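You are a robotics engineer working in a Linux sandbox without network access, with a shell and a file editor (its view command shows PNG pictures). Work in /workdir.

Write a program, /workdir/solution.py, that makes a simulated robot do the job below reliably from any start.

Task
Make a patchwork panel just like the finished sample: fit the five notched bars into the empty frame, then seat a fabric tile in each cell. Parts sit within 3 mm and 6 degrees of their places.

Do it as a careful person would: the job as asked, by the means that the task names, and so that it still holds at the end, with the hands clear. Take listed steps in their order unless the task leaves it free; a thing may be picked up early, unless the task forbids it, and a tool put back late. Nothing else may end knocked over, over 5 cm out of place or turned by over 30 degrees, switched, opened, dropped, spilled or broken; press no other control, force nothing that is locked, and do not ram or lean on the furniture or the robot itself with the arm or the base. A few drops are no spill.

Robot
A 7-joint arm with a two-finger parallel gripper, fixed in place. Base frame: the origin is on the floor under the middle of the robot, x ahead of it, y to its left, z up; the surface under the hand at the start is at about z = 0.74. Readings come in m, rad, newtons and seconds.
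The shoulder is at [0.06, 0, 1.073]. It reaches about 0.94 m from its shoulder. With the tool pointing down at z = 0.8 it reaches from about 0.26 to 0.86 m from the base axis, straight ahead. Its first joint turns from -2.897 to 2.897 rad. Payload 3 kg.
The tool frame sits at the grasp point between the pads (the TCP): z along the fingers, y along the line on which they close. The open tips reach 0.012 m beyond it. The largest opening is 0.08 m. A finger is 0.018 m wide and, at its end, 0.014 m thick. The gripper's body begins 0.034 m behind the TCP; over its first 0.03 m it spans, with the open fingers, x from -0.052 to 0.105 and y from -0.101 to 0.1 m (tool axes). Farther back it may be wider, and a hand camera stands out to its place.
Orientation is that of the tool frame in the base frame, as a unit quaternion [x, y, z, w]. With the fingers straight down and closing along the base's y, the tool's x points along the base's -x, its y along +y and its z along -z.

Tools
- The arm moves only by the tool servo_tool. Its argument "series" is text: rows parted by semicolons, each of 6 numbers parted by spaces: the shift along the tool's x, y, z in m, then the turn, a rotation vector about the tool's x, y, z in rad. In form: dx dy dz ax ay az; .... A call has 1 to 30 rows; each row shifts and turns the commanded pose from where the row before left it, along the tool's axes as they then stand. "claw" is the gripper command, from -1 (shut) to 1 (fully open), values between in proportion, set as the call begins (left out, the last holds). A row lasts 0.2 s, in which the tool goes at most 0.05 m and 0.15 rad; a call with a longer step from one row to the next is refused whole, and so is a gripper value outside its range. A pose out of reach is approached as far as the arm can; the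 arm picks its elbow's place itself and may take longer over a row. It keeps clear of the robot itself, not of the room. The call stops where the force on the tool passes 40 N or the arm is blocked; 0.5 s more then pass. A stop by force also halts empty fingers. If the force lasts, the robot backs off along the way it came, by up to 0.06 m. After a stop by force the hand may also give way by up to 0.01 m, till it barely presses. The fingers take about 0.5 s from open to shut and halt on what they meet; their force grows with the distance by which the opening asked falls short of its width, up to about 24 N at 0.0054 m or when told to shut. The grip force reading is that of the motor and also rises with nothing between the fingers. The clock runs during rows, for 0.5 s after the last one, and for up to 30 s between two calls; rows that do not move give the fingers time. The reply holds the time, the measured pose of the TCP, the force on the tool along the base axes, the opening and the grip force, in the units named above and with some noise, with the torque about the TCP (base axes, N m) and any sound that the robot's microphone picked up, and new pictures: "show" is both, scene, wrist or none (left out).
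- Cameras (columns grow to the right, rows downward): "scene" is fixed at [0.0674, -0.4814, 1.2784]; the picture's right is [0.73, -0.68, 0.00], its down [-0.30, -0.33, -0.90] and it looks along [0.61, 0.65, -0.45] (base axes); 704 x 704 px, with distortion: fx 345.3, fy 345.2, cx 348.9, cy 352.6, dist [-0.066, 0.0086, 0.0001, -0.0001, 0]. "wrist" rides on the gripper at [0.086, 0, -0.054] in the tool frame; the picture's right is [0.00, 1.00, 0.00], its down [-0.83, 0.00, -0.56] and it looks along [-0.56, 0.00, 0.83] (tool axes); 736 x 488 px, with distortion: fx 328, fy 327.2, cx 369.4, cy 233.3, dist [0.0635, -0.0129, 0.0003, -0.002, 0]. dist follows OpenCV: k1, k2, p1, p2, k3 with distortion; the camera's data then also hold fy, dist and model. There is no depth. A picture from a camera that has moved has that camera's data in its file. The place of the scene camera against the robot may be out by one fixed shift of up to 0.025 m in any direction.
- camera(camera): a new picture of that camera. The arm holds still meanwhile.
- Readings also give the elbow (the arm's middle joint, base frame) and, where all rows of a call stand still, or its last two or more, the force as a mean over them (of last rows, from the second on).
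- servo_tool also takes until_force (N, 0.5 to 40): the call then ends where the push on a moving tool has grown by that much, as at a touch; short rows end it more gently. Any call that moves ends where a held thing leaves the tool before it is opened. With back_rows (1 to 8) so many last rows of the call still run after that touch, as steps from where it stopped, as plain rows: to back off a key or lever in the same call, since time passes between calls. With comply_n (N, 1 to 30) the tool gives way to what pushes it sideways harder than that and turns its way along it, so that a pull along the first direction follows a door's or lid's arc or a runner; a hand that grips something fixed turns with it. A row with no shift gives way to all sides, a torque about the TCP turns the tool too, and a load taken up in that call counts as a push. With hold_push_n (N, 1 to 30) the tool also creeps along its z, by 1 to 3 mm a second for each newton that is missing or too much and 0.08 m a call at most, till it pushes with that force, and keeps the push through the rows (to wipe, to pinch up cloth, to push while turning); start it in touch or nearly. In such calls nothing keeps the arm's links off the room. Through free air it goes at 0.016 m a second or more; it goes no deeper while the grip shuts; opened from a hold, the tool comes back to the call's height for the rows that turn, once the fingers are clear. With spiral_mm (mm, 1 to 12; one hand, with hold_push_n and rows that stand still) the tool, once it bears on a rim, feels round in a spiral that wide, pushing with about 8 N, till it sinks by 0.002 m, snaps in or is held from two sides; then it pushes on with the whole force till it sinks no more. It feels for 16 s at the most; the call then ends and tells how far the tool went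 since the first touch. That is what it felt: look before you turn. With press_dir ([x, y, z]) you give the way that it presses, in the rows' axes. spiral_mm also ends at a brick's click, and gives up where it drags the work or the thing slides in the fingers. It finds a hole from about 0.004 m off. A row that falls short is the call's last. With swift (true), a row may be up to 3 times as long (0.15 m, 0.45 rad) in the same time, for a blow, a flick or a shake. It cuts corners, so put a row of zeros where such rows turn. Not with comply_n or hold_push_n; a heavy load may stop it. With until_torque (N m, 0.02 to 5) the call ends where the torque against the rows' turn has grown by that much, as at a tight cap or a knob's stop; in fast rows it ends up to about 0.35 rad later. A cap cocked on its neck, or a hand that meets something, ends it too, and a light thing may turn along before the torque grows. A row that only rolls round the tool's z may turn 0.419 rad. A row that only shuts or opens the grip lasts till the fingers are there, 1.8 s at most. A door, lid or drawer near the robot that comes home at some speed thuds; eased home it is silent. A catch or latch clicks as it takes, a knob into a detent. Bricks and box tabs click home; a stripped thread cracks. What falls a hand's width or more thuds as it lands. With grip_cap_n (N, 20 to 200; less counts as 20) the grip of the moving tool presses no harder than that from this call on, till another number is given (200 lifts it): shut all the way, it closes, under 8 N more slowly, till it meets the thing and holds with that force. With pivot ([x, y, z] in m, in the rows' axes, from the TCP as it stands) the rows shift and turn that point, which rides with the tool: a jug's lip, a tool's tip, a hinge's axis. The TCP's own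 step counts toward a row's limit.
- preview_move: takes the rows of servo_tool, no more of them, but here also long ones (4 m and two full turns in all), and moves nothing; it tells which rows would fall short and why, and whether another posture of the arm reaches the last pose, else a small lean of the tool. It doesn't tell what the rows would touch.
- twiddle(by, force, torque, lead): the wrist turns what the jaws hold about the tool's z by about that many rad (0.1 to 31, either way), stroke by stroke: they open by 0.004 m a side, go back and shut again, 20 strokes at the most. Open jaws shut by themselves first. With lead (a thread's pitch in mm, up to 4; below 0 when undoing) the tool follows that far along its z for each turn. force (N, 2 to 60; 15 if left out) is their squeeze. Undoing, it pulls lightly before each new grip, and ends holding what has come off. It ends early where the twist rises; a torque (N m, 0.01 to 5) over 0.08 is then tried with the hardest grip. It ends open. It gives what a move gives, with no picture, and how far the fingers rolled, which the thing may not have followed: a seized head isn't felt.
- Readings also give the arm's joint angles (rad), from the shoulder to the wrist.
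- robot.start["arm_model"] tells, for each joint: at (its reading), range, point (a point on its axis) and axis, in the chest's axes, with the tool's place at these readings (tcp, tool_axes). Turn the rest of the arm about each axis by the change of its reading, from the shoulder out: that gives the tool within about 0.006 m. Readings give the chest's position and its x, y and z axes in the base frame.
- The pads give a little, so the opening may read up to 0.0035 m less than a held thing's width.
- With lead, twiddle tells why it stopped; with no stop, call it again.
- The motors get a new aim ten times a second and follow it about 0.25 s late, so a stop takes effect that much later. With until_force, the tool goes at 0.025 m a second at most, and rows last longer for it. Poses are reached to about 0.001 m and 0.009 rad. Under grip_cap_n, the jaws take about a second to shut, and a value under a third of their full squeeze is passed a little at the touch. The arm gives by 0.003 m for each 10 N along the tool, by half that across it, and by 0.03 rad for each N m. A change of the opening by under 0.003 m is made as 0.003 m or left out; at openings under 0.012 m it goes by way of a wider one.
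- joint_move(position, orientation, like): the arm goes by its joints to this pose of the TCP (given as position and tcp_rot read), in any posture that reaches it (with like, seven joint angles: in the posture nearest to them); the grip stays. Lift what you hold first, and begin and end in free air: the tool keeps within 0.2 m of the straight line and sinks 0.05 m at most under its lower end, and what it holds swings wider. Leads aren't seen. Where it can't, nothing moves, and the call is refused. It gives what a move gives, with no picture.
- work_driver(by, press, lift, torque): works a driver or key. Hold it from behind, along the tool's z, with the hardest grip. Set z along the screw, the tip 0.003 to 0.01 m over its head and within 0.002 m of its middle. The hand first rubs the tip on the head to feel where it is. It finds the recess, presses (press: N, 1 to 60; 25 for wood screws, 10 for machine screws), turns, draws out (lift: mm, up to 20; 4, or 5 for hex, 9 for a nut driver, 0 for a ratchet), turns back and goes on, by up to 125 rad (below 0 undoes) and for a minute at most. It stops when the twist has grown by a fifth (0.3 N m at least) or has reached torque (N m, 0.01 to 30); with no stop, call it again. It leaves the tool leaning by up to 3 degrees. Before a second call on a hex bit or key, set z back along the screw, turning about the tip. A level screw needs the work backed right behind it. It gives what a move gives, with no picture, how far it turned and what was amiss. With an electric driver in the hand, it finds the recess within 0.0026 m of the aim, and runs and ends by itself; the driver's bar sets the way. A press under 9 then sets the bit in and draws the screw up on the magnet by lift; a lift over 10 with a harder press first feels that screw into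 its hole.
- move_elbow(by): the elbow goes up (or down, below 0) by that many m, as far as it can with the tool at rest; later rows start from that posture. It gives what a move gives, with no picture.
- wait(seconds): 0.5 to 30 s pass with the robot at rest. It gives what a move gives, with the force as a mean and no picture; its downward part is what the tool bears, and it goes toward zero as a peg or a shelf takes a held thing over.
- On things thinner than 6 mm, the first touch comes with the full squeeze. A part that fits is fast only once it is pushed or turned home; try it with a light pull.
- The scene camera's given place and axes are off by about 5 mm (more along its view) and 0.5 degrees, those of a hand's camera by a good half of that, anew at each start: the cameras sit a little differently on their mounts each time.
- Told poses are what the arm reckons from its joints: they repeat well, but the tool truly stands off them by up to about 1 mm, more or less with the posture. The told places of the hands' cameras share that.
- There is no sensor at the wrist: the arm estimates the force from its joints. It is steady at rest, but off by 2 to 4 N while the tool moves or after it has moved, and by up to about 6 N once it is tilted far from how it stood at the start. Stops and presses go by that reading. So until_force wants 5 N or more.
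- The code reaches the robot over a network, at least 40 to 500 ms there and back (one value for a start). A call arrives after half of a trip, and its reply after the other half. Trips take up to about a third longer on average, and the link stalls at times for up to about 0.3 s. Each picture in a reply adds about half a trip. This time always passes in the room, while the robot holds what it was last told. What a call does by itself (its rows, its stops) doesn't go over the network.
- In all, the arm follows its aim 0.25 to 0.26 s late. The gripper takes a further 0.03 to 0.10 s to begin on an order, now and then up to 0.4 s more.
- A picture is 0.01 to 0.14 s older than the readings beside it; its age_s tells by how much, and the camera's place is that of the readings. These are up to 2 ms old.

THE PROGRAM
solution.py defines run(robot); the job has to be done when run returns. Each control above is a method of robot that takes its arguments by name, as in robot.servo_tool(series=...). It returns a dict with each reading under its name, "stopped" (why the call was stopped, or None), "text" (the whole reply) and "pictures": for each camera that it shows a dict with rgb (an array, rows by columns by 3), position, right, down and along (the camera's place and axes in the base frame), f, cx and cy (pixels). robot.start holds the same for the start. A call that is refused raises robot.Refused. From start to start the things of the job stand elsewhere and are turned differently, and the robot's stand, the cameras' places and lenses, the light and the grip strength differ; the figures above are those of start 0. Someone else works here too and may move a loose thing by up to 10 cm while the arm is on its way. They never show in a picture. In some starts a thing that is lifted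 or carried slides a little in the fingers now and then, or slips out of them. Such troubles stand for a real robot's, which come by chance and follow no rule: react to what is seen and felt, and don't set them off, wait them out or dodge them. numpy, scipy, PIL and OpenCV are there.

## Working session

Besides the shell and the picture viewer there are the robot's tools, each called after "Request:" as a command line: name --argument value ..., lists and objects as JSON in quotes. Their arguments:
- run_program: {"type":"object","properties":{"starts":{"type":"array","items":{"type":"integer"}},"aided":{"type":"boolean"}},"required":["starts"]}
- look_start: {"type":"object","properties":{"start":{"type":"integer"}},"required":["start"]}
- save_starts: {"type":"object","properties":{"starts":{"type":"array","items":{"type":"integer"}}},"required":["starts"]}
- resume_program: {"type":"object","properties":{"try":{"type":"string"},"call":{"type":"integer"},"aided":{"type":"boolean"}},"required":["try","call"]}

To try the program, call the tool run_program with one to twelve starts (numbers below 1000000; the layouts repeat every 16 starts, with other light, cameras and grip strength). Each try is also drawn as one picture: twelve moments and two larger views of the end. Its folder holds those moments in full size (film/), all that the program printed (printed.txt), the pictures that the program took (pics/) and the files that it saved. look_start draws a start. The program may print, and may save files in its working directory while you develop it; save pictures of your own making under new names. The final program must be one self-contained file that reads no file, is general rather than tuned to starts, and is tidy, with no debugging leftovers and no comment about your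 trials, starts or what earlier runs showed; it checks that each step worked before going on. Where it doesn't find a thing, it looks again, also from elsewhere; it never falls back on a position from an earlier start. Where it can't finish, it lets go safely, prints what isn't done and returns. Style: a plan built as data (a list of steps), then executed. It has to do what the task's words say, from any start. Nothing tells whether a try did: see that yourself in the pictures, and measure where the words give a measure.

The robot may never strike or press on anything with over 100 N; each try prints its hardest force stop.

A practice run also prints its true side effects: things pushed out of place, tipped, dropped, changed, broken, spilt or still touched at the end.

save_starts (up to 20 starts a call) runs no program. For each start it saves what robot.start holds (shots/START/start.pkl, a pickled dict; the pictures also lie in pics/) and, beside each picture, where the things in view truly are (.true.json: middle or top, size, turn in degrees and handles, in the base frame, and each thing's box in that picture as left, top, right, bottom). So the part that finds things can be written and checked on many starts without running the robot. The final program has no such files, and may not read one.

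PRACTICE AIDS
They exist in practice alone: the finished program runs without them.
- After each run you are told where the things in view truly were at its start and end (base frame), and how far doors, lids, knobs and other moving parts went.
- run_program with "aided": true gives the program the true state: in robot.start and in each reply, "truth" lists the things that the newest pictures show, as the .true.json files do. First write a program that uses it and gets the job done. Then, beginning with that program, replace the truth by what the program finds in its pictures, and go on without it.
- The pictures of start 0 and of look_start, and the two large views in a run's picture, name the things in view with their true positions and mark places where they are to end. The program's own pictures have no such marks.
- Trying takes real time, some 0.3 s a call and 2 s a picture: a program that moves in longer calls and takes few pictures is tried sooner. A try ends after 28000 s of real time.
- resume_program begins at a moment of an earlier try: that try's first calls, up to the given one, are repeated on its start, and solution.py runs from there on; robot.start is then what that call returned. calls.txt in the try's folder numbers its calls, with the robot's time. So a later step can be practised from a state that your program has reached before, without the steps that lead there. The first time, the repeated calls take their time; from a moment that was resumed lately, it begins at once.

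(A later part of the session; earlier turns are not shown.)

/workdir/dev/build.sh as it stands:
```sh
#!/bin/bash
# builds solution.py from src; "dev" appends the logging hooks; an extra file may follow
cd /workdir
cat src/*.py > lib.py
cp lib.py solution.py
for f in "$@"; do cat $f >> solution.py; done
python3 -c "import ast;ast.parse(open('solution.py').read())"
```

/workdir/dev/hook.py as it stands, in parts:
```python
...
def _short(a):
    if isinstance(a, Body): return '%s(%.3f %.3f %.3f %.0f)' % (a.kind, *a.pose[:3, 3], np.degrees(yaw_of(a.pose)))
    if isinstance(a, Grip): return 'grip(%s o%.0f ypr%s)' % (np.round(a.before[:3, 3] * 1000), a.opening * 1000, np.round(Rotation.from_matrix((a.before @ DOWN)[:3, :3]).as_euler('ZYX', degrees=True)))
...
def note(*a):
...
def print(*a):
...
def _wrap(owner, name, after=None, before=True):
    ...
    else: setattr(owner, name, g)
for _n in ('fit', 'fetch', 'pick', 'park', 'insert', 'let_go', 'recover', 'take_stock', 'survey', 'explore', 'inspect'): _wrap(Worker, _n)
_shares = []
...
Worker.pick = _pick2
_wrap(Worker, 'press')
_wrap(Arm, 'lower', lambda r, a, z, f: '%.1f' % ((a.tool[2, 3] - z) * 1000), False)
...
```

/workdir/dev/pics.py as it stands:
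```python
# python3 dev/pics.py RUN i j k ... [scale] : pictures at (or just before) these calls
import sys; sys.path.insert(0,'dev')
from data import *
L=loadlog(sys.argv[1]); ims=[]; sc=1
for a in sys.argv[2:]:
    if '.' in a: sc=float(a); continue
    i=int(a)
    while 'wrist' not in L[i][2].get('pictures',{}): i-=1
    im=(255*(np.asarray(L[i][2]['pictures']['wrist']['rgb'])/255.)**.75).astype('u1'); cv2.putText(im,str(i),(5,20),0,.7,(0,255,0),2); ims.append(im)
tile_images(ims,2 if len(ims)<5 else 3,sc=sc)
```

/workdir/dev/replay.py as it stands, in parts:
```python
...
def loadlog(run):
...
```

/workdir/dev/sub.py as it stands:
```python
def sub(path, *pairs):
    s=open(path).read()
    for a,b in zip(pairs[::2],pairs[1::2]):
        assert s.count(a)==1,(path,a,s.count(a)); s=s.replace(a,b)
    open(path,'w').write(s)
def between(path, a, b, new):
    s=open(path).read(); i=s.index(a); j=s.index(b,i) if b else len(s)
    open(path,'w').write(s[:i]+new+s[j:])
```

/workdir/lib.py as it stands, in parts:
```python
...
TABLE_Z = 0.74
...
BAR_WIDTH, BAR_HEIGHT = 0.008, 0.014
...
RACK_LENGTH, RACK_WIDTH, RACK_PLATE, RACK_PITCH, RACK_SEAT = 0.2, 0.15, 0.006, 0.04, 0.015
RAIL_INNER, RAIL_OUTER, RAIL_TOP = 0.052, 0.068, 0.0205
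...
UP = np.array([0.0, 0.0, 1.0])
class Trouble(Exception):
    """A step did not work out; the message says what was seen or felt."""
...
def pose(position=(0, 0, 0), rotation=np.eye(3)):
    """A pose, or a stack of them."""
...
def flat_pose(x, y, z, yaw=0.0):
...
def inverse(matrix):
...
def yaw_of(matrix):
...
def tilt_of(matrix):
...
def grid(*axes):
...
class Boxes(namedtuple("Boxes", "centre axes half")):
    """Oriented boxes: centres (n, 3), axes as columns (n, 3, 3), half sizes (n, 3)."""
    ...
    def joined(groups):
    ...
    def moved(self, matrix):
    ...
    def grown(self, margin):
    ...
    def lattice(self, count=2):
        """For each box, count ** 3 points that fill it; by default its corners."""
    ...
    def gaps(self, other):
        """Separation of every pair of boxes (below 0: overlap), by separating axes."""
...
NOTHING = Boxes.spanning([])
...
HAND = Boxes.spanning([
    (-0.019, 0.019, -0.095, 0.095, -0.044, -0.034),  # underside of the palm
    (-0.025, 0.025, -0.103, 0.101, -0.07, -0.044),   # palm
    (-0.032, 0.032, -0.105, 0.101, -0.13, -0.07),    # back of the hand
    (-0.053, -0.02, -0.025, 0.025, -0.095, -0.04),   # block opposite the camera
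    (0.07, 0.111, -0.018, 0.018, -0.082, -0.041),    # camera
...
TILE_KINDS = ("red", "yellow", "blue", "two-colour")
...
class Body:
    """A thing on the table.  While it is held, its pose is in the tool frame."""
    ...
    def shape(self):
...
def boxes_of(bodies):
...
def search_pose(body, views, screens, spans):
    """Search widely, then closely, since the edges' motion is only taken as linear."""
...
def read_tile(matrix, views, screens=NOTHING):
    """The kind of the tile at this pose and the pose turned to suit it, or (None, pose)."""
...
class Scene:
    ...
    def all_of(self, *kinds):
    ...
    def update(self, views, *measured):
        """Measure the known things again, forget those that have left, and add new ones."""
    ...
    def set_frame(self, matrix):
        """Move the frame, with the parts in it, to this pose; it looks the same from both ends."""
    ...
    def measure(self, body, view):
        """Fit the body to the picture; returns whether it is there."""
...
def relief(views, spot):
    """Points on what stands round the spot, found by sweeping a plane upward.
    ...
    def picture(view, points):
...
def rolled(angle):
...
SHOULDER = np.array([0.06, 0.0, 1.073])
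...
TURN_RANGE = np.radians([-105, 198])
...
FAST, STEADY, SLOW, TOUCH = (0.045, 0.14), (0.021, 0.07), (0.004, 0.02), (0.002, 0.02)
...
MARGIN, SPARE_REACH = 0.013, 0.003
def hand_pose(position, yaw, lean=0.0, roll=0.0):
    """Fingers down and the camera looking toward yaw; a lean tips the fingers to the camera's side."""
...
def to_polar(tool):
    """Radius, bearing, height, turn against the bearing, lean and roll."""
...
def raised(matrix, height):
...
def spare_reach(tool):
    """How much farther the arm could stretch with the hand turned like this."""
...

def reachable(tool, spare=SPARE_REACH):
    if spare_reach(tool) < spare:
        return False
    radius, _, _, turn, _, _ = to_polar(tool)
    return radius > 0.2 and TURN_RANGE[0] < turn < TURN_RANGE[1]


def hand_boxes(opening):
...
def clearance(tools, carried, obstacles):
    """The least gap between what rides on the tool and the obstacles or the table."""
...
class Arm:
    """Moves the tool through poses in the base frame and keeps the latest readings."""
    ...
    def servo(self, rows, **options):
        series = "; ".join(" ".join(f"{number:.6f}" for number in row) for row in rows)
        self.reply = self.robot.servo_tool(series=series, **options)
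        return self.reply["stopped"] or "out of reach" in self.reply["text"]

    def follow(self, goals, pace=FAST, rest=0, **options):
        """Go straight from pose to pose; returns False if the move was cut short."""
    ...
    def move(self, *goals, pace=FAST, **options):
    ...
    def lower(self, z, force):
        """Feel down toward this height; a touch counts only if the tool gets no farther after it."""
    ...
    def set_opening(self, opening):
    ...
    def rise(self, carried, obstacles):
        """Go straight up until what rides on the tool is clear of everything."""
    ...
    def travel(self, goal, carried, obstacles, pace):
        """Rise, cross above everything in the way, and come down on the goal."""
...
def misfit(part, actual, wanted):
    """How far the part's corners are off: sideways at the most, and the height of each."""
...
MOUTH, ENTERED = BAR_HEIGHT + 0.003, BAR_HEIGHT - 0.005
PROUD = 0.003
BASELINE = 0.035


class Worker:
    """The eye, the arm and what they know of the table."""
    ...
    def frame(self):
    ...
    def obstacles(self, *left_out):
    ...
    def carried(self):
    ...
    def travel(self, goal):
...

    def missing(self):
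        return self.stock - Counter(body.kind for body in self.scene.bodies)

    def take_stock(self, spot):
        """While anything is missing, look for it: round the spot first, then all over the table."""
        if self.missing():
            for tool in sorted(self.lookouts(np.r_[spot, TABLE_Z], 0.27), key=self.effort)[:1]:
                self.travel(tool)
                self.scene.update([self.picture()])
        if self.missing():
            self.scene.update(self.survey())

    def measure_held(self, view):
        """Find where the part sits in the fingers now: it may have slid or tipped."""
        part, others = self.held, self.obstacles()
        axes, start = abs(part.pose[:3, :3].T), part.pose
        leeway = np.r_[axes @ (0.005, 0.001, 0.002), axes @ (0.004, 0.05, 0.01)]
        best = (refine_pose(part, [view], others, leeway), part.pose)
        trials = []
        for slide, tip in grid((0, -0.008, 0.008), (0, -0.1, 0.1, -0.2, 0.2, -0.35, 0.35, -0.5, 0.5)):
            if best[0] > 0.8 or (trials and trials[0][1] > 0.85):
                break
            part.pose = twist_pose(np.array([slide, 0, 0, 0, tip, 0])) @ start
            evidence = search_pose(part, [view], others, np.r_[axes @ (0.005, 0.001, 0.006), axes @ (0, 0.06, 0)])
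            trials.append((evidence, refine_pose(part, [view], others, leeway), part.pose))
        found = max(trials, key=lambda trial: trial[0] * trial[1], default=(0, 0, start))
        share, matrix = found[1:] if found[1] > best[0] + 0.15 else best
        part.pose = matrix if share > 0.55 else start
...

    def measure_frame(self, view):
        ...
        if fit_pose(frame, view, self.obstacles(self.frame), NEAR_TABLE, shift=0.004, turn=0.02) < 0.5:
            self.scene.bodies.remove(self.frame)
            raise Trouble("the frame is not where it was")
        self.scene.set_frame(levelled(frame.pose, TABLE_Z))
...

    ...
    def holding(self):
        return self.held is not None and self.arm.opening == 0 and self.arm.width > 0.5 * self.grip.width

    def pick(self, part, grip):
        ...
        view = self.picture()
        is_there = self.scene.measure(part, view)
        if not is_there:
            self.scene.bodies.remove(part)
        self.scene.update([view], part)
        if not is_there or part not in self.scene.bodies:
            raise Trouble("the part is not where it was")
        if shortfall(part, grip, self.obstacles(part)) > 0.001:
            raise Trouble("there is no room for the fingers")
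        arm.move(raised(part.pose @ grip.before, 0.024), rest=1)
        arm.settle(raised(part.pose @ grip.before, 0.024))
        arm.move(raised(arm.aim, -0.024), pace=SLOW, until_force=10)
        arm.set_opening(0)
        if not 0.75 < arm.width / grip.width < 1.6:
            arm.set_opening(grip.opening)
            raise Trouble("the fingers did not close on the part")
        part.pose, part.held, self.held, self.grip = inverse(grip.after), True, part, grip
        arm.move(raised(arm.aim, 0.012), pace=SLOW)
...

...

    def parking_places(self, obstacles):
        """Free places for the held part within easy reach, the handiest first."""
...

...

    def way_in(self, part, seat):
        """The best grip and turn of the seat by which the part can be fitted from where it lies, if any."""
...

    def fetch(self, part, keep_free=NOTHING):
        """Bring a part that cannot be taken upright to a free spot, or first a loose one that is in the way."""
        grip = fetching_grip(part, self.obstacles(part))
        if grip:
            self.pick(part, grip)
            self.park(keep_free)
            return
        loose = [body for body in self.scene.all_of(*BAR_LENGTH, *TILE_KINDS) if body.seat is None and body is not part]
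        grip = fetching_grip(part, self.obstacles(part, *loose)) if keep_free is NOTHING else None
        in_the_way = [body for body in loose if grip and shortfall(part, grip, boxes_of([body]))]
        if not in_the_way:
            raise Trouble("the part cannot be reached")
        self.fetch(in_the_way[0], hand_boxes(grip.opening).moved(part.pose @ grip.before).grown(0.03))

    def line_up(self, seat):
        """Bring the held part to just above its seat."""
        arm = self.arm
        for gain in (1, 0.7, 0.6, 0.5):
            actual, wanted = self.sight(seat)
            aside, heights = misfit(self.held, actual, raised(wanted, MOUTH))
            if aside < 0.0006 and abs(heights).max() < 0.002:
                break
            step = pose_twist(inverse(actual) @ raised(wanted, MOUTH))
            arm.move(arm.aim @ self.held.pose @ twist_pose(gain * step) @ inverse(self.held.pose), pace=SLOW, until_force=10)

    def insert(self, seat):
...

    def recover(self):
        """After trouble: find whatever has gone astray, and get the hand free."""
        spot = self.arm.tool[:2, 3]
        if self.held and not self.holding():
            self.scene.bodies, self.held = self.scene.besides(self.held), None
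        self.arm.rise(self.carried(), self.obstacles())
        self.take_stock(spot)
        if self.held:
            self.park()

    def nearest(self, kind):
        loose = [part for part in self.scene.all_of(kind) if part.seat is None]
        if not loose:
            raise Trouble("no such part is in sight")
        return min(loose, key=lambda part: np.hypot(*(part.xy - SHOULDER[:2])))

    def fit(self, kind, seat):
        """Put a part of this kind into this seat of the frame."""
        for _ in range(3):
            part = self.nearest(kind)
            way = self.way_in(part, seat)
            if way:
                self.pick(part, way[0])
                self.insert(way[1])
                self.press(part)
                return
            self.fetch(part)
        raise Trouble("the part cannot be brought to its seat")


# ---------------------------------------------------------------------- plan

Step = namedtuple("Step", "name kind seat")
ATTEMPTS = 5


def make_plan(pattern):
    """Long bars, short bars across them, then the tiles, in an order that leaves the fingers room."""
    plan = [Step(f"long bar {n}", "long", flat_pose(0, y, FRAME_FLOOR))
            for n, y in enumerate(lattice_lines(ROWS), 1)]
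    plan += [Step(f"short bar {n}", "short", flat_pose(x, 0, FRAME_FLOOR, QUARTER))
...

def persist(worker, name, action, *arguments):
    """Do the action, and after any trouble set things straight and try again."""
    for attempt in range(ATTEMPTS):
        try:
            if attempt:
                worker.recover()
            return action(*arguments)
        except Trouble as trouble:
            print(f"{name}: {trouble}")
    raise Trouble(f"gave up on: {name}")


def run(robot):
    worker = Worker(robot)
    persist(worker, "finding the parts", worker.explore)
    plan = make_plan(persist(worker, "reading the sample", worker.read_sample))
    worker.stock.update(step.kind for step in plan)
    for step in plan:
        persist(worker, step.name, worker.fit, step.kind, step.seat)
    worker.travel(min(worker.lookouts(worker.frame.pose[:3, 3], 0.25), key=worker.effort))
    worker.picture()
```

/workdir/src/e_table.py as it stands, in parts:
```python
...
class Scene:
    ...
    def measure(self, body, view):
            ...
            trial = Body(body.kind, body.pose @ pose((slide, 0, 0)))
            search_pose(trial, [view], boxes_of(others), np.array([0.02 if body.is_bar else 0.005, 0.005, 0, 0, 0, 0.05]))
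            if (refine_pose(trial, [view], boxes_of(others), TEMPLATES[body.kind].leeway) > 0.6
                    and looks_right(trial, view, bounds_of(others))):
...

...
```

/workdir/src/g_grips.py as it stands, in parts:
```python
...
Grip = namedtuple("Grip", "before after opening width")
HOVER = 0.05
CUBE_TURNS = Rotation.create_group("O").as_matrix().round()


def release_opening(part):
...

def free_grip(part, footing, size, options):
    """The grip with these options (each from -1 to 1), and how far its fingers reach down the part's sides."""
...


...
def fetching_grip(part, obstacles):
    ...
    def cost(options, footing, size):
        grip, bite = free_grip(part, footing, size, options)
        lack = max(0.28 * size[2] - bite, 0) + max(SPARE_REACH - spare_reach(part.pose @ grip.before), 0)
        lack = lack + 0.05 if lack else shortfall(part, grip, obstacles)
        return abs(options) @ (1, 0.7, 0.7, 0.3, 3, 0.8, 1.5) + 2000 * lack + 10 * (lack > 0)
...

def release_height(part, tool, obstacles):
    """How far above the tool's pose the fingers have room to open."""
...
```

```bash
cd /workdir && python3 - <<'E'
import sys; sys.path.insert(0,'/workdir/dev')
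from sub import *
sub('src/f_arm.py','''    radius, _, _, turn, _, _ = to_polar(tool)
    return radius > 0.2 and TURN_RANGE[0] < turn < TURN_RANGE[1]
''','''    radius, bearing, _, turn, _, _ = to_polar(tool)
    outward = tool[:2, 2] @ (np.cos(bearing), np.sin(bearing))
    return radius > 0.2 and TURN_RANGE[0] < turn < TURN_RANGE[1] and outward > -0.55
''','''def reachable(tool, spare=SPARE_REACH):
''','''def reachable(tool, spare=SPARE_REACH):
    """Within the arm's span and the wrist's turn, and with the fingers not bent far back toward the robot."""
''','''        self.reply = self.robot.servo_tool(series=series, **options)
''','''        self.reply = self.robot.servo_tool(series=series, **options)
''')
sub('src/g_grips.py','''def free_grip(part''','''def righting_grips(part):
    """Grips by which an overturned part can be brought a quarter turn nearer to upright."""
    for footing, size in footings(part):
        top = footing[2, :3]
        if part.is_bar:
            hand = footing @ hand_pose(UP * (size[2] + 0.0058), 0)
        else:
            hand = footing @ hand_pose(UP * size[2] / 2, 0, np.radians(-23)) @ pose(-0.005 * UP)
        if top[2] < 0.5 and (part.is_bar or top[0] + top[2] < -0.5):
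            yield Grip(hand, hand, size[1] + 0.016, size[1])


def free_grip(part''','''        lack = max(0.28 * size[2] - bite, 0) + max(SPARE_REACH - spare_reach(part.pose @ grip.before), 0)
''','''        when_level = HAND.moved(inverse(footing) @ grip.after).lattice()[..., 2].min()
        lack = -np.minimum([bite - 0.28 * size[2], spare_reach(part.pose @ grip.before) - SPARE_REACH, when_level - 0.006], 0).sum()
''','''def release_height(part''','''def grounded(part, matrix):
    """The pose, raised or lowered until the part's lowest corner is at height 0."""
    return raised(matrix, -part.shape.boxes.moved(matrix).lattice()[..., 2].min())


def release_height(part''')
between('src/h_work.py','    def missing(self):','    def measure_held','''    def missing(self):
        return self.stock - Counter(body.kind for body in self.scene.bodies)

    def search(self, spot):
        """Look closely round the spot for whatever is missing."""
        views = self.scan(spot)
        if views:
            self.scene.revise(views[:1])
            points = relief(views, spot)
            for kind in self.missing().elements():
                if kind in PART_KINDS and self.scene.all_of("frame"):
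                    self.scene.add_any_part(kind, points, views)
            self.scene.add_upright_parts(views[:1])

    def take_stock(self):
        """While anything is missing, look for it: where it was last seen, then all over the table."""
        spots = [self.scene.last_seen[kind] for kind in self.missing() if kind in self.scene.last_seen]
        for spot in spots:
            if self.missing():
                self.search(spot)
        if self.missing():
            self.scene.update(self.survey())
        for spot in sorted(SEARCH_SPOTS, key=lambda spot: sum(np.linalg.norm(spot - other) for other in spots)):
            if self.missing():
                self.search(spot)

''')
sub('src/h_work.py','BASELINE = 0.035\n','''BASELINE = 0.035
SEARCH_SPOTS = grid((0.42, 0.62, 0.82), np.linspace(-0.35, 0.53, 5))
''','''            self.scene.bodies.remove(self.frame)
''','''            self.scene.forget(self.frame)
''','self.arm.width > 0.5 * self.grip.width','self.arm.width > 0.4 * self.grip.width',
'''        is_there = self.scene.measure(part, view)
        if not is_there:
            self.scene.bodies.remove(part)
        self.scene.update([view], part)
        if not is_there or part not in self.scene.bodies:
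            raise Trouble("the part is not where it was")
        if shortfall(part, grip, self.obstacles(part)) > 0.001:
''','''        if not self.scene.measure(part, view):
            self.scene.forget(part)
            raise Trouble("the part is not where it was")
        self.scene.update([view], part)
        if part not in self.scene.bodies or shortfall(part, grip, self.obstacles(part)) > 0.001:
''','''        arm.move(raised(arm.aim, -0.024), pace=SLOW, until_force=10)
        arm.set_opening(0)
        if not 0.75 < arm.width / grip.width < 1.6:
            arm.set_opening(grip.opening)
            raise Trouble("the fingers did not close on the part")
''','''        if arm.follow([raised(arm.aim, -0.024)], SLOW, until_force=10):
            arm.set_opening(0)
        if arm.opening or not 0.75 < arm.width / grip.width < 1.6:
            arm.set_opening(grip.opening)
            arm.move(raised(arm.aim, HOVER), pace=SLOW)
            self.scene.forget(part)
            raise Trouble("the fingers did not close on the part")
''')
between('src/h_work.py','    def parking_places(self','    def way_in(','''    def parking_places(self, rest, obstacles):
        """Free places within easy reach for the held part to lie like this, the handiest first."""
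        part = self.held
        heading = yaw_of(self.arm.aim @ part.pose @ inverse(rest))
        places = [flat_pose(x, y, TABLE_Z, heading + turn) @ rest
                  for x, y, turn in grid(np.arange(0.36, 0.8, 0.025), np.arange(-0.42, 0.43, 0.025), np.radians(range(0, 360, 30)))
                  if 0.36 < np.hypot(x - SHOULDER[0], y) < 0.72]
        for place in sorted(places, key=lambda place: self.effort(place @ inverse(part.pose))):
            if self.can_park(place, obstacles):
                yield place

    def can_park(self, place, obstacles):
        """Whether there is room for the part and the hand, now and when the part is to be righted."""
        part, tool = Body(self.held.kind, place), place @ inverse(self.held.pose)
        boxes, grips = boxes_of([part]), list(righting_grips(part))
        return (boxes.lattice()[..., 0].min() > 0.3 and reachable(tool) and boxes.gaps(obstacles).min(initial=1) > 0.028
                and hand_boxes(self.spread()).moved(tool).gaps(obstacles).min(initial=1) > 0.008
                and (not grips or any(reachable(place @ grip.before) for grip in grips)))

    def park(self, keep_free=NOTHING, rest=None):
        """Set the held part down on a free spot of the table, by default on its lowest face."""
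        part, arm = self.held, self.arm
        if rest is None:
            rest = inverse(next(footings(Body(part.kind, arm.aim @ part.pose)))[0])
        for _ in range(3):
            place = next(self.parking_places(rest, Boxes.joined([self.obstacles(), keep_free])), None)
            if place is None:
                break
            self.travel(raised(place @ inverse(part.pose), HOVER))
            self.scene.update([self.picture()])
            if self.can_park(place, self.obstacles()):
                tool = place @ inverse(part.pose)
                arm.move(raised(tool, 0.015 if self.held_is_sure else 0.035), pace=STEADY)
                arm.lower(tool[2, 3] - 0.002, 6)
                self.let_go(self.spread()).pose = place
                if part.is_astray or not self.held_is_sure:
                    self.scene.forget(part)
                return
        raise Trouble("there is no free spot for the part")

    def tumble(self):
        """Tip the held tile over as far as the hand can lean, and set it down to fall on its next face."""
        tile = self.held
        for lean in np.radians(range(66, 30, -2)):
            rest = grounded(tile, hand_pose((0, 0, 0), 0, lean) @ tile.pose)
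            if clearance([raised(rest @ inverse(tile.pose), TABLE_Z)], hand_boxes(self.spread()), NOTHING) > 0.002:
                break
        self.park(rest=rest)

    def stand_up(self):
        """Roll the held bar a quarter turn in strokes; a slot of the rack cradles it while the hand goes back."""
        bar, arm = self.held, self.arm
        hand = hand_pose(UP * 0.008, np.pi * (bar.pose[1, 2] < 0))
        load = Boxes.joined([hand_boxes(0.024), bar.shape.boxes.moved(bar.pose)])
        cradles = [rack.pose @ flat_pose(0, slot * RACK_PITCH, RAIL_TOP + 0.004, turn)
                   for rack in self.scene.all_of("rack") for slot in range(-2, 3) for turn in (0, np.pi)]
        cradles = [cradle for cradle in cradles if reachable(cradle @ hand, 0.01) and reachable(cradle @ rolled(STROKE) @ hand, 0.01)
                   and clearance([raised(cradle @ rolled(angle) @ hand, 0.005) for angle in (0, STROKE)], load, self.obstacles()) > 0.001]
        if not cradles:
            raise Trouble("there is no free slot to turn the bar in")
        cradle = min(cradles, key=lambda cradle: self.effort(cradle @ hand))
        self.travel(raised(cradle @ hand, HOVER))
        for angle in STROKE * np.arange(1, 6):
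            tool = cradle @ pose((0, 0.002 * np.sin(2 * angle), 0)) @ rolled(STROKE) @ hand
            arm.move(raised(tool, 0.007), pace=STEADY)
            arm.lower(tool[2, 3] - 0.003, 5)
            arm.set_opening(0.024)
            arm.move(cradle @ hand, pace=STEADY, rest=1)
            arm.set_opening(0)
            if arm.width < BAR_WIDTH + 0.001:
                break
            arm.move(raised(arm.aim, 0.007), pace=SLOW)
        bar.pose = inverse(hand) @ inverse(bar.middle)
        self.scene.forget(self.let_go(0.024))

''')
between('src/h_work.py','    def fetch(self','    def line_up','''    def fetch(self, part, keep_free=NOTHING):
        """Bring a part that cannot be taken upright to a free spot, or first a loose one that is in the way.

        Returns False if there is no way to take it.
        """
        grip = fetching_grip(part, self.obstacles(part))
        if grip:
            self.pick(part, grip)
            self.park(keep_free)
            return True
        loose = [body for body in self.scene.all_of(*PART_KINDS) if body.seat is None and body is not part]
        grip = fetching_grip(part, self.obstacles(part, *loose)) if keep_free is NOTHING else None
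        return any(self.fetch(body, hand_boxes(grip.opening).moved(part.pose @ grip.before).grown(0.03))
                   for body in loose if grip and shortfall(part, grip, boxes_of([body])))

    def turn_up(self, part):
        """Turn an overturned part toward upright; returns False if it is not one, or cannot be taken for that."""
        for grip in righting_grips(part):
            if not shortfall(part, grip, self.obstacles(part)):
                self.pick(part, grip)
                (self.stand_up if part.is_bar else self.tumble)()
                return True
        return False

''')
between('src/h_work.py','    def recover(self):',None,'''    def recover(self):
        """After trouble: find whatever has gone astray, and get the hand free."""
        if self.held and not self.holding():
            part, self.held = self.held, None
            part.pose = self.arm.tool @ part.pose
            self.scene.forget(part)
        self.arm.rise(self.carried(), self.obstacles())
        self.take_stock()
        if self.held:
            self.park()

    def next_part(self, kind):
        """A part that has gone astray comes first, then the nearest loose one of this kind."""
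        parts = [part for part in self.scene.bodies if part.seat is None and (part.is_astray or part.kind == kind)]
        if not parts:
            raise Trouble("no such part is in sight")
        return min(parts, key=lambda part: (not part.is_astray, np.hypot(*(part.xy - SHOULDER[:2]))))

    def claim(self, part, kind, seat, slack):
        """Take a part that has fallen into its own seat as placed; returns whether it has."""
        for turn in symmetries(kind):
            aside, heights = misfit(part, part.pose, self.frame.pose @ seat @ turn)
            if part.kind == kind and aside < slack and heights.mean() < slack:
                part.seat, part.is_astray = seat @ turn, False
                self.scene.set_frame(self.frame.pose)
        return part.seat is not None

    def fit(self, kind, seat):
        """Put a part of this kind into this seat of the frame."""
        for _ in range(MOVES):
            part = self.next_part(kind)
            if self.claim(part, kind, seat, PROUD):
                return self.press(part)
            way = None if part.is_astray else self.way_in(part, seat)
            if way:
                self.pick(part, way[0])
                self.insert(way[1])
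                return self.press(part)
            if self.turn_up(part) or self.fetch(part):
                self.take_stock()
            elif self.claim(part, kind, seat, BAR_HEIGHT):
                return self.press(part)
            else:
                self.scene.forget(part)
                raise Trouble("the part cannot be taken where it lies")
        raise Trouble("the part cannot be brought to its seat")

    def is_filled(self, seat):
        return any(body.seat is not None and np.allclose(body.seat[:3, 3], seat[:3, 3]) for body in self.scene.bodies)

    def inspect(self):
        """Look down on the panel, and forget each tile that is not seen in its cell the right way round."""
        self.travel(min(self.lookouts(self.frame.pose[:3, 3], 0.25), key=self.effort))
        view = self.picture()
        self.measure_frame(view)
        for tile in self.scene.all_of(*TILE_KINDS):
            kind, matrix = read_tile(tile.pose, [view])
            if tile.seat is not None and (kind != tile.kind or not np.allclose(matrix, tile.pose)):
                self.scene.forget(tile)

    def withdraw(self):
        """Put down whatever is held, and lift the hand clear."""
        try:
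            if self.holding():
                self.park()
        except Trouble:
            self.arm.follow([raised(self.arm.aim, TABLE_Z - self.arm.aim[2, 3])], SLOW, until_force=8)
            self.arm.set_opening(self.spread())
        self.arm.follow([raised(self.arm.aim, max(TABLE_Z + 0.15 - self.arm.aim[2, 3], 0))], STEADY)


''')
sub('src/h_work.py','''            self.scene.bodies.remove(part)
            raise Trouble(f"the part is not seated''','''            self.scene.forget(part)
            raise Trouble(f"the part is not seated''','PROUD = 0.003\n','''PROUD = 0.003
STROKE = np.radians(30)
MOVES = 8
''')
between('src/i_plan.py','def persist(',None,'''def persist(worker, name, action, *arguments):
    """Do the action, and after any trouble set things straight and try again."""
    for attempt in range(ATTEMPTS):
        try:
            if attempt:
                worker.recover()
            return action(*arguments)
        except (Trouble, worker.robot.Refused) as trouble:
            print(f"{name}: {trouble}")
    raise Trouble(f"gave up on {name}")


def still_to_do(worker, plan):
    return [step for step in plan if not worker.is_filled(step.seat)]


def execute(worker, plan):
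    """Carry out the steps, check the panel, and go over again what the check finds wanting."""
    worker.stock.update(step.kind for step in plan)
    for _ in range(ROUNDS):
        persist(worker, "counting the parts", worker.take_stock)
        for step in still_to_do(worker, plan):
            persist(worker, step.name, worker.fit, step.kind, step.seat)
        persist(worker, "checking the panel", worker.inspect)
        if not still_to_do(worker, plan):
            return
    raise Trouble("the panel does not match the sample")


def run(robot):
    worker, plan = Worker(robot), []
    try:
        persist(worker, "finding the parts", worker.explore)
        plan = make_plan(persist(worker, "reading the sample", worker.read_sample))
        execute(worker, plan)
        print("The panel is finished.")
    except Trouble as trouble:
        undone = ", ".join(step.name for step in still_to_do(worker, plan)) if plan else "the whole panel"
        print(f"Stopped: {trouble}. Not done: {undone or 'the last check'}.")
        worker.withdraw()
''')
sub('src/i_plan.py','ATTEMPTS = 5','ATTEMPTS, ROUNDS = 8, 3')
sub('dev/hook.py',"'survey', 'explore', 'inspect'): _wrap(Worker, _n)","'survey', 'explore', 'inspect', 'search', 'tumble', 'stand_up', 'withdraw'): _wrap(Worker, _n)\n_wrap(Scene, 'forget'); _wrap(Scene, 'add_any_part', lambda r, s, *a: _short(s.bodies[-1]) + ' astray %s' % s.bodies[-1].is_astray)",
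"'%s(%.3f %.3f %.3f %.0f)' % (a.kind, *a.pose[:3, 3], np.degrees(yaw_of(a.pose)))","'%s(%.3f %.3f %.3f %.0f%s)' % (a.kind, *a.pose[:3, 3], np.degrees(yaw_of(a.pose)), ' tilt%.0f' % np.degrees(tilt_of(a.pose)) if tilt_of(a.pose) > .05 else '')")
open('dev/x_chaos.py','w').write('''
# test harness: lets carried parts fall at random points, to exercise the recovery
CHAOS = dict(P=0.45, N=6, kinds=PART_KINDS, steps=17, roll=0.0)
_follow = Arm.follow; _W = []
_init = Worker.__init__
def _init2(w, robot):
    _init(w, robot); _W.append(w); w._rng = np.random.default_rng(int(np.asarray(robot.start['pictures']['wrist']['rgb'], int).sum()) + CHAOS.get('seed', 0))
Worker.__init__ = _init2
def _follow2(arm, goals, pace=FAST, rest=0, **o):
    w = _W[0]
    if w.holding() and len(goals) > 2 and not w.held.is_astray and w.held.kind in CHAOS['kinds'] and CHAOS['N'] > 0 and w._rng.random() < CHAOS['P']:
        CHAOS['N'] -= 1; n = int(len(goals) * w._rng.random() ** 0.6) + 1
        note('CHAOS', w.held.kind, n, len(goals)); _follow(arm, goals[:n], pace)
        if CHAOS['roll']: _follow(arm, [raised(arm.aim, .03) @ rolled(CHAOS['roll'])], pace)
        arm.servo([np.zeros(6)] * 2, claw=1); arm.servo([np.zeros(6)] * 2, claw=-1)
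        if CHAOS['roll']: _follow(arm, [arm.aim @ rolled(-CHAOS['roll'])], pace)
        arm.reply = dict(arm.reply, stopped='chaos'); return False
    return _follow(arm, goals, pace, rest, **o)
Arm.follow = _follow2
_make_plan = make_plan
def execute(worker, plan):
    worker.stock.update(step.kind for step in plan); worker.take_stock()
    for step in plan[:CHAOS['steps']]: persist(worker, step.name, worker.fit, step.kind, step.seat)
    worker.inspect(); note('left', len(still_to_do(worker, plan)))
''')
E
echo "CHAOS.update(P=1, N=1, steps=1, roll=0.6)" > /tmp/c.py; dev/build.sh dev/hook.py dev/x_chaos.py /tmp/c.py; python3 -m pyflakes lib.py 2>&1 | head; python3 dev/t7.py 6 9 | cut -c1-300
```

```text
python3.13: No module named pyflakes
6 long r0.878 #0 tip[ 91. -15.   9.] o80 s-40 l-26 r-3 t47 | blue r0.813 #0 tip[1. 0. 3.] o64 s0 l6 r0 t188 | blue r0.822 #0 tip[2. 0. 3.] o64 s0 l-9 r-0 t-16 10.7s
9 long r0.803 #0 tip[-3.  0.  2.] o25 s0 l-2 r-0 t68 | long r0.875 #0 tip[63. -5.  9.] o58 s-31 l-26 r-5 t49 | blue r0.351 #0 tip[-0.  2.  6.] o65 s0 l-25 r-0 t78 11.2s
```

Request:
run_program --starts '[29,31]'

```text
start 29: the program ran to its end; ended at 203 s after 100 calls; force stops 0; side effects: none; picture: runs/023_start29/film.png
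truly, at the start (base frame, m): empty panel frame middle [0.628, 0.028, 0.752], turned 162.0 degrees; long lattice bar middle [0.74, 0.322, 0.762], turned -85.0 degrees; long lattice bar middle [0.701, 0.318, 0.762], turned -85.0 degrees; short lattice bar middle [0.661, 0.315, 0.762], turned -85.0 degrees; short lattice bar middle [0.621, 0.311, 0.762], turned -85.0 degrees; short lattice bar middle [0.581, 0.308, 0.762], turned -85.0 degrees; red fabric tile middle [0.779, -0.233, 0.752], turned -57.0 degrees; two-colour fabric tile middle [0.664, -0.171, 0.752], turned -122.0 degrees; two-colour fabric tile middle [0.566, -0.206, 0.752], turned -96.0 degrees; red fabric tile middle [0.695, -0.297, 0.752], turned 122.0 degrees; yellow fabric tile middle [0.385, 0.383, 0.752], turned 32.0 degrees; blue fabric tile middle [0.692, -0.403, 0.752], turned -5.0 degrees; blue fabric tile middle [0.604, 0.48, 0.752], turned 116.0 degrees; yellow fabric tile middle [0.41, -0.354, 0.752], turned 98.0 degrees; red fabric tile middle [0.611, -0.352, 0.752], turned 54.0 degrees; two-colour fabric tile middle [0.615, -0.278, 0.752], turned -87.0 degrees
truly, at the end (base frame, m): empty panel frame middle [0.628, 0.028, 0.752], turned 162.0 degrees; long lattice bar middle [0.619, 0.001, 0.757], turned -18.0 degrees; long lattice bar middle [0.434, -0.071, 0.744], turned -41.0 degrees; short lattice bar middle [0.661, 0.315, 0.762], turned -85.0 degrees; short lattice bar middle [0.62, 0.311, 0.762], turned -85.0 degrees; short lattice bar middle [0.581, 0.308, 0.762], turned -86.0 degrees; red fabric tile middle [0.779, -0.233, 0.752], turned -57.0 degrees; two-colour fabric tile middle [0.664, -0.171, 0.752], turned -122.0 degrees; two-colour fabric tile middle [0.566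, -0.206, 0.752], turned -96.0 degrees; red fabric tile middle [0.695, -0.297, 0.752], turned 122.0 degrees; yellow fabric tile middle [0.385, 0.383, 0.752], turned 32.0 degrees; blue fabric tile middle [0.692, -0.403, 0.752], turned -5.0 degrees; blue fabric tile middle [0.604, 0.48, 0.752], turned 116.0 degrees; yellow fabric tile middle [0.41, -0.354, 0.752], turned 98.0 degrees; red fabric tile middle [0.611, -0.352, 0.752], turned 54.0 degrees; two-colour fabric tile middle [0.615, -0.278, 0.752], turned -87.0 degrees

start 31: the program ran to its end; ended at 225 s after 110 calls; force stops 0; side effects: none; picture: runs/023_start31/film.png
truly, at the start (base frame, m): empty panel frame middle [0.739, 0.045, 0.752], turned -74.0 degrees; long lattice bar middle [0.597, 0.436, 0.747], turned -104.0 degrees; long lattice bar middle [0.577, 0.136, 0.747], turned 96.0 degrees; short lattice bar middle [0.842, 0.326, 0.762], turned -118.0 degrees; short lattice bar middle [0.806, 0.345, 0.762], turned -118.0 degrees; short lattice bar middle [0.771, 0.363, 0.762], turned -118.0 degrees; red fabric tile middle [0.557, -0.196, 0.752], turned 136.0 degrees; two-colour fabric tile middle [0.759, -0.162, 0.752], turned -101.0 degrees; two-colour fabric tile middle [0.412, -0.091, 0.752], turned 140.0 degrees; red fabric tile middle [0.548, -0.05, 0.752], turned -72.0 degrees; yellow fabric tile middle [0.396, 0.027, 0.752], turned 36.0 degrees; blue fabric tile middle [0.399, -0.232, 0.752], turned 79.0 degrees; blue fabric tile middle [0.508, 0.04, 0.752], turned 94.0 degrees; yellow fabric tile middle [0.721, -0.398, 0.752], turned -134.0 degrees; red fabric tile middle [0.603, -0.419, 0.752], turned -27.0 degrees; two-colour fabric tile middle [0.761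, -0.296, 0.752], turned -12.0 degrees
truly, at the end (base frame, m): empty panel frame middle [0.739, 0.045, 0.752], turned -74.0 degrees; long lattice bar middle [0.597, 0.436, 0.747], turned -104.0 degrees; long lattice bar middle [0.712, 0.037, 0.757], turned 106.0 degrees; short lattice bar middle [0.842, 0.326, 0.762], turned -118.0 degrees; short lattice bar middle [0.806, 0.345, 0.762], turned -118.0 degrees; short lattice bar middle [0.771, 0.363, 0.762], turned -118.0 degrees; red fabric tile middle [0.557, -0.196, 0.752], turned 136.0 degrees; two-colour fabric tile middle [0.759, -0.162, 0.752], turned -101.0 degrees; two-colour fabric tile middle [0.412, -0.091, 0.752], turned 140.0 degrees; red fabric tile middle [0.548, -0.05, 0.752], turned -72.0 degrees; yellow fabric tile middle [0.396, 0.027, 0.752], turned 36.0 degrees; blue fabric tile middle [0.399, -0.232, 0.752], turned 79.0 degrees; blue fabric tile middle [0.508, 0.04, 0.752], turned 94.0 degrees; yellow fabric tile middle [0.721, -0.398, 0.752], turned -134.0 degrees; red fabric tile middle [0.603, -0.419, 0.752], turned -27.0 degrees; two-colour fabric tile middle [0.761, -0.296, 0.752], turned -12.0 degrees
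```

```bash
cd /workdir && for s in 29 31; do tail -n +4 runs/023_start$s/trace.txt | cut -c1-150 | head -60; done
```

```text
  29 take_stock
  29 fit long
  29  pick long(0.700 0.319 0.755 -85) grip([ 0.  0. 15.] o24 ypr[180.   0.   0.])
  38   measure_held -> 0.92 w7.4 [-0.2 -0.3 -0.2 | 0 0 -1]
  38  insert
  38   CHAOS long 6 12
  43 !! long bar 1: the arm was stopped: chaos
  43 recover
  43  forget long(0.680 0.145 0.835 -52)
  43  take_stock
  43   search
  53    add_any_part long
  53    add_any_part -> long(0.692 0.153 0.757 -41 tilt79) astray True
  53 fit long
  53  pick long(0.692 0.153 0.757 -41 tilt79) grip([ 0. 10.  7.] o30 ypr[  0.   0. -90.])
  64   measure_held -> 0.80 w13.1 [1.4 -0.8 -0.3 | -0 2 15]
  64  stand_up
  64 !! long bar 1: there is no free slot to turn the bar in
  64 recover
  64  take_stock
  64  park
  68    STOP stopped in row 9: touch [-1.3, 0.1, 1.9] 0.013
  69   lower -> 1.4
  69   let_go 0.03
  72   forget long(0.440 -0.065 0.744 -41 tilt90)
  72 fit long
  72  pick long(0.740 0.322 0.755 -85) grip([ 0.  0. 15.] o24 ypr[180.   0.   0.])
  82   measure_held -> 0.86 w7.4 [0.1 -0.3 0.4 | 0 -2 1]
  82  insert
  84   sight -> 0.96 0.99 [-0.4 -0.1 40.8 | 5 1 4] hand [-0.1 -0.0 -0.1 | 0 0 -1] F[-0.2, 0.5, 0.6]
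  86   sight -> 0.96 0.93 [0.6 0.3 16.8 | -0 3 -2] hand [-0.0 -0.0 0.0 | -0 -1 -1] F[0.1, 0.2, 1.9]
  88   sight -> 0.96 0.93 [0.2 -0.6 16.8 | -0 3 -2] hand [-0.0 -0.0 0.0 | -0 -1 -1] F[0.5, 0.3, 1.5]
  90   sight -> 0.96 0.93 [-0.1 -0.0 17.1 | -1 3 -2] hand [-0.1 -0.0 0.0 | -0 -1 -1] F[0.2, 0.5, 0.8]
  91   lower -> -0.0
  91   let_go 0.02
  94  press long(0.619 0.001 0.750 -18)
  97   STOP stopped in row 13: touch [0.2, 0.0, 1.4] 0.0
  98 inspect
 100 left 16
 100 !! The panel is finished.
 100 END clock 203.4 cpu 34
  28 take_stock
  28 fit long
  28  pick long(0.578 0.137 0.740 -84) grip([ 0.  0. 15.] o16 ypr[0. 0. 0.])
  39   measure_held -> 0.95 w7.3 [0.0 -0.0 0.0 | 0 -4 4]
  39  insert
  39   CHAOS long 5 7
  44 !! long bar 1: the arm was stopped: chaos
  44 recover
  44  forget long(0.687 0.062 0.821 -76)
  44  take_stock
  44   search
  54    add_any_part long
  54    add_any_part -> long(0.675 0.061 0.759 -75 tilt4) astray True
  54 fit long
  54  fetch long(0.675 0.061 0.759 -75 tilt4)
  54   pick long(0.675 0.061 0.759 -75 tilt4) grip([-1.  1. 16.] o24 ypr[ 0. -4. -5.])
  65    measure_held -> 0.94 w7.3 [0.2 -0.1 -0.3 | 0 -3 6]
  65   park
  69    lower -> 1.7
  69    let_go 0.02
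  72    forget long(0.560 0.130 0.740 -75)
  72  take_stock
  72   search
  82    add_any_part long
  82    add_any_part -> long(0.561 0.129 0.740 -75) astray False
  82  pick long(0.561 0.129 0.740 -75) grip([ 0.  0. 15.] o24 ypr[0. 0. 0.])
  91   measure_held -> 0.35 w7.2 [-9.1 -0.0 -0.6 | -0 -4 2]
  91  insert
  93   sight -> 0.93 0.94 [0.3 -0.6 41.4 | 2 6 -3] hand [-0.2 -0.0 0.2 | -0 3 1] F[-0.8, -0.5, -0.7]
  95   sight -> 0.95 0.90 [0.4 0.2 17.4 | -1 -3 -3] hand [-0.2 -0.0 0.3 | -0 4 1] F[0.7, -1.5, 0.8]
  97   sight -> 0.96 0.93 [0.4 0.3 17.3 | -1 -3 -3] hand [-0.2 -0.0 0.2 | -0 4 1] F[0.5, -1.3, 0.7]
  99   sight -> 0.95 0.90 [0.3 0.3 16.3 | 5 1 6] hand [-0.2 -0.0 0.2 | -0 4 1] F[0.3, -1.3, -1.4]
 101   lower -> -0.1
 101   let_go 0.02
 104  press long(0.712 0.038 0.750 -74)
 107   STOP stopped in row 13: touch [0.0, 0.0, -0.1] 0.0
 108 inspect
 110 left 16
 110 !! The panel is finished.
 110 END clock 224.7 cpu 50
```

```bash
cd /workdir && python3 - <<'E'
import sys; sys.path.insert(0,'dev')
from data import *
L=loadlog('023_start31')
for i in (69,84,85,86,87,88): print(i,L[i][2]['position'],L[i][2]['gripper_width'])
E
python3 dev/pics.py 023_start31 85 91 0.8
```

```text
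69 [0.56, 0.1304, 0.7568] 0.0073
84 [0.5606, 0.1282, 0.8154] 0.0234
85 [0.5606, 0.1282, 0.8154] 0.0234
86 [0.5506, 0.1772, 0.7793] 0.0234
87 [0.5507, 0.1773, 0.7553] 0.0234
88 [0.5506, 0.1773, 0.7553] 0.0072
```

View /tmp/a.png

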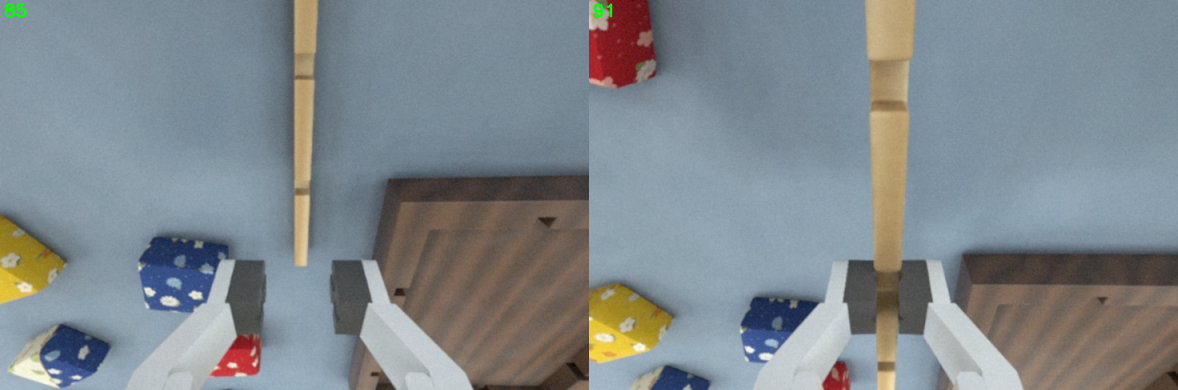

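```bash
cd /workdir && python3 - <<'E'
import sys; sys.path.insert(0,'/workdir/dev')
from sub import *
sub('src/e_table.py','''            search_pose(trial, [view], boxes_of(others), np.array([0.02 if body.is_bar else 0.005, 0.005, 0, 0, 0, 0.05]))
''','''            for along in (0.02, 0.012) if body.is_bar else [0.005]:
                search_pose(trial, [view], boxes_of(others), np.array([along, 0.005, 0, 0, 0, 0.05]))
''')
sub('src/h_work.py','''                    self.scene.forget(part)
                return
''','''                    self.scene.forget(part)
                    self.take_stock()
                return
''','''            if self.turn_up(part) or self.fetch(part):
                self.take_stock()
            elif self.claim(part, kind, seat, BAR_HEIGHT):
                return self.press(part)
            else:
                self.scene.forget(part)
''','''            if not (self.turn_up(part) or self.fetch(part)):
                if self.claim(part, kind, seat, BAR_HEIGHT):
                    return self.press(part)
                self.scene.forget(part)
''')
between('src/h_work.py','    def stand_up(self','    def way_in(','''    def stand_up(self, cradle):
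        """Roll the held bar a quarter turn in strokes; a slot of the rack holds it while the hand goes back."""
        bar, arm = self.held, self.arm
        hand = hand_pose(CRADLE_GRIP, np.pi * (bar.pose[1, 2] < 0))
        self.travel(raised(cradle @ hand, HOVER))
        for angle in STROKE * np.arange(1, 6):
            tool = cradle @ pose((0, 0.002 * np.sin(2 * angle), 0)) @ rolled(STROKE) @ hand
            arm.move(raised(tool, 0.007), pace=STEADY)
            arm.lower(tool[2, 3] - 0.003, 5)
            arm.set_opening(CRADLE_OPENING)
            arm.move(cradle @ hand, pace=STEADY, rest=1)
            arm.set_opening(0)
            if arm.width < BAR_WIDTH + 0.001:
                break
            arm.move(raised(arm.aim, 0.007), pace=SLOW)
        self.scene.forget(self.let_go(CRADLE_OPENING))
        self.take_stock()

''')
between('src/h_work.py','    def fetch(self','    def line_up','''    def loose_parts(self, *left_out):
        return [body for body in self.scene.besides(*left_out) if body.kind in PART_KINDS and body.seat is None]

    def move_aside(self, part, keep_free=NOTHING):
        """Bring the part to a free spot; returns False if there is no way to take it."""
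        grip = fetching_grip(part, self.obstacles(part))
        if grip:
            self.pick(part, grip)
            self.park(keep_free)
        return grip is not None

    def make_room(self, part):
        """Move a loose part that keeps the fingers from this one; returns False if that is not what hinders them."""
        loose = self.loose_parts(part)
        grip = fetching_grip(part, self.obstacles(part, *loose))
        return any(self.move_aside(body, hand_boxes(grip.opening).moved(part.pose @ grip.before).grown(0.03))
                   for body in loose if grip and shortfall(part, grip, boxes_of([body])))

    def turn_up(self, part):
        """Do the next thing toward righting an overturned part; returns False if there is none."""
        grip = next((grip for grip in righting_grips(part) if not shortfall(part, grip, self.obstacles(part))), None)
        if grip and not part.is_bar:
            self.pick(part, grip)
            self.tumble()
            return True
        loose, options = self.loose_parts(part), []
        for rack in self.scene.all_of("rack") if grip else []:
            for cradle, space in cradles(rack, part, grip, self.obstacles(part, *loose)):
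                options.append(([body for body in loose if boxes_of([body]).gaps(space).min() < 0.002], cradle, space))
        for in_the_way, cradle, space in sorted(options, key=lambda option: len(option[0])):
            if not in_the_way:
                self.pick(part, grip)
                self.stand_up(cradle)
            if not in_the_way or self.move_aside(in_the_way[0], space):
                return True
        return False

''')
sub('src/h_work.py','self.turn_up(part) or self.fetch(part)','self.turn_up(part) or self.move_aside(part) or self.make_room(part)','STROKE = np.radians(30)\n','',
'''        """A part that has gone astray comes first, then the nearest loose one of this kind."""
        parts = [part for part in self.scene.bodies if part.seat is None and (part.is_astray or part.kind == kind)]
        if not parts:
            raise Trouble("no such part is in sight")
        return min(parts, key=lambda part: (not part.is_astray, np.hypot(*(part.xy - SHOULDER[:2]))))
''','''        """A part that lies on top of something comes first, then the handiest one of this kind."""
        on_top = [part for part in self.loose_parts()
                  if part.is_astray and (part.pose @ next(footings(part))[0])[2, 3] > TABLE_Z + 0.0025]
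        parts = on_top or [part for part in self.loose_parts() if part.kind == kind]
        if not parts:
            raise Trouble("no such part is in sight")
        return min(parts, key=lambda part: (part.is_astray, np.hypot(*(part.xy - SHOULDER[:2]))))
''')
sub('src/g_grips.py','''def free_grip(part''','''def cradles(rack, bar, grip, obstacles):
    """Poses in the rack's slots for the axis of a bar that is to be rolled, each with the space that this takes."""
    in_hand = inverse(grip.after)
    hand = hand_pose(CRADLE_GRIP, np.pi * (in_hand[1, 2] < 0))
    load = Boxes.joined([hand_boxes(CRADLE_OPENING), bar.shape.boxes.moved(in_hand)])
    for slot, turn in itertools.product(range(-2, 3), turns(2)):
        cradle = rack.pose @ flat_pose(0, slot * RACK_PITCH, RAIL_TOP + 0.004) @ turn
        tools = [cradle @ rolled(angle) @ hand for angle in (0, STROKE)]
        if all(map(reachable, tools)) and clearance([raised(tool, 0.005) for tool in tools], load, obstacles) > 0.001:
            yield cradle, Boxes.joined([load.moved(tool) for tool in tools])


def free_grip(part''','HOVER = 0.05\n','''HOVER = 0.05
# Rolling a bar upright: the turn of one stroke, the TCP over the bar's axis, and how far the fingers open.
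STROKE, CRADLE_GRIP, CRADLE_OPENING = np.radians(30), 0.008 * UP, 0.024
''')
sub('dev/hook.py',"('fit', 'fetch',","('fit', 'move_aside', 'make_room',","_wrap(Worker, 'press')","_wrap(Worker, 'press'); _wrap(Arm, 'set_opening', lambda r, a, o: VERBOSE and '%.1f' % (a.width * 1000), False); VERBOSE = False")
E
cat > /tmp/c.py <<'E'
CHAOS.update(P=1, N=1, steps=2, roll=0.6)
_su = Worker.stand_up
def _su2(w, c):
    global VERBOSE
    VERBOSE = True; s = w.arm.servo
    w.arm.servo = lambda rows, **o: s(rows, **dict(o, show='wrist') if 'claw' in o else o)
    try: _su(w, c)
    finally: VERBOSE = False; del w.arm.servo
Worker.stand_up = _su2
E
dev/build.sh dev/hook.py dev/x_chaos.py /tmp/c.py
```

```text
(no output)
```

Request:
run_program --starts '[29]'

```text
start 29: the program ran to its end; ended at 594 s after 304 calls; force stops 0; side effects: none; picture: runs/024_start29/film.png
truly, at the start (base frame, m): empty panel frame middle [0.628, 0.028, 0.752], turned 162.0 degrees; long lattice bar middle [0.74, 0.322, 0.762], turned -85.0 degrees; long lattice bar middle [0.701, 0.318, 0.762], turned -85.0 degrees; short lattice bar middle [0.661, 0.315, 0.762], turned -85.0 degrees; short lattice bar middle [0.621, 0.311, 0.762], turned -85.0 degrees; short lattice bar middle [0.581, 0.308, 0.762], turned -85.0 degrees; red fabric tile middle [0.779, -0.233, 0.752], turned -57.0 degrees; two-colour fabric tile middle [0.664, -0.171, 0.752], turned -122.0 degrees; two-colour fabric tile middle [0.566, -0.206, 0.752], turned -96.0 degrees; red fabric tile middle [0.695, -0.297, 0.752], turned 122.0 degrees; yellow fabric tile middle [0.385, 0.383, 0.752], turned 32.0 degrees; blue fabric tile middle [0.692, -0.403, 0.752], turned -5.0 degrees; blue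 fabric tile middle [0.604, 0.48, 0.752], turned 116.0 degrees; yellow fabric tile middle [0.41, -0.354, 0.752], turned 98.0 degrees; red fabric tile middle [0.611, -0.352, 0.752], turned 54.0 degrees; two-colour fabric tile middle [0.615, -0.278, 0.752], turned -87.0 degrees
truly, at the end (base frame, m):
```

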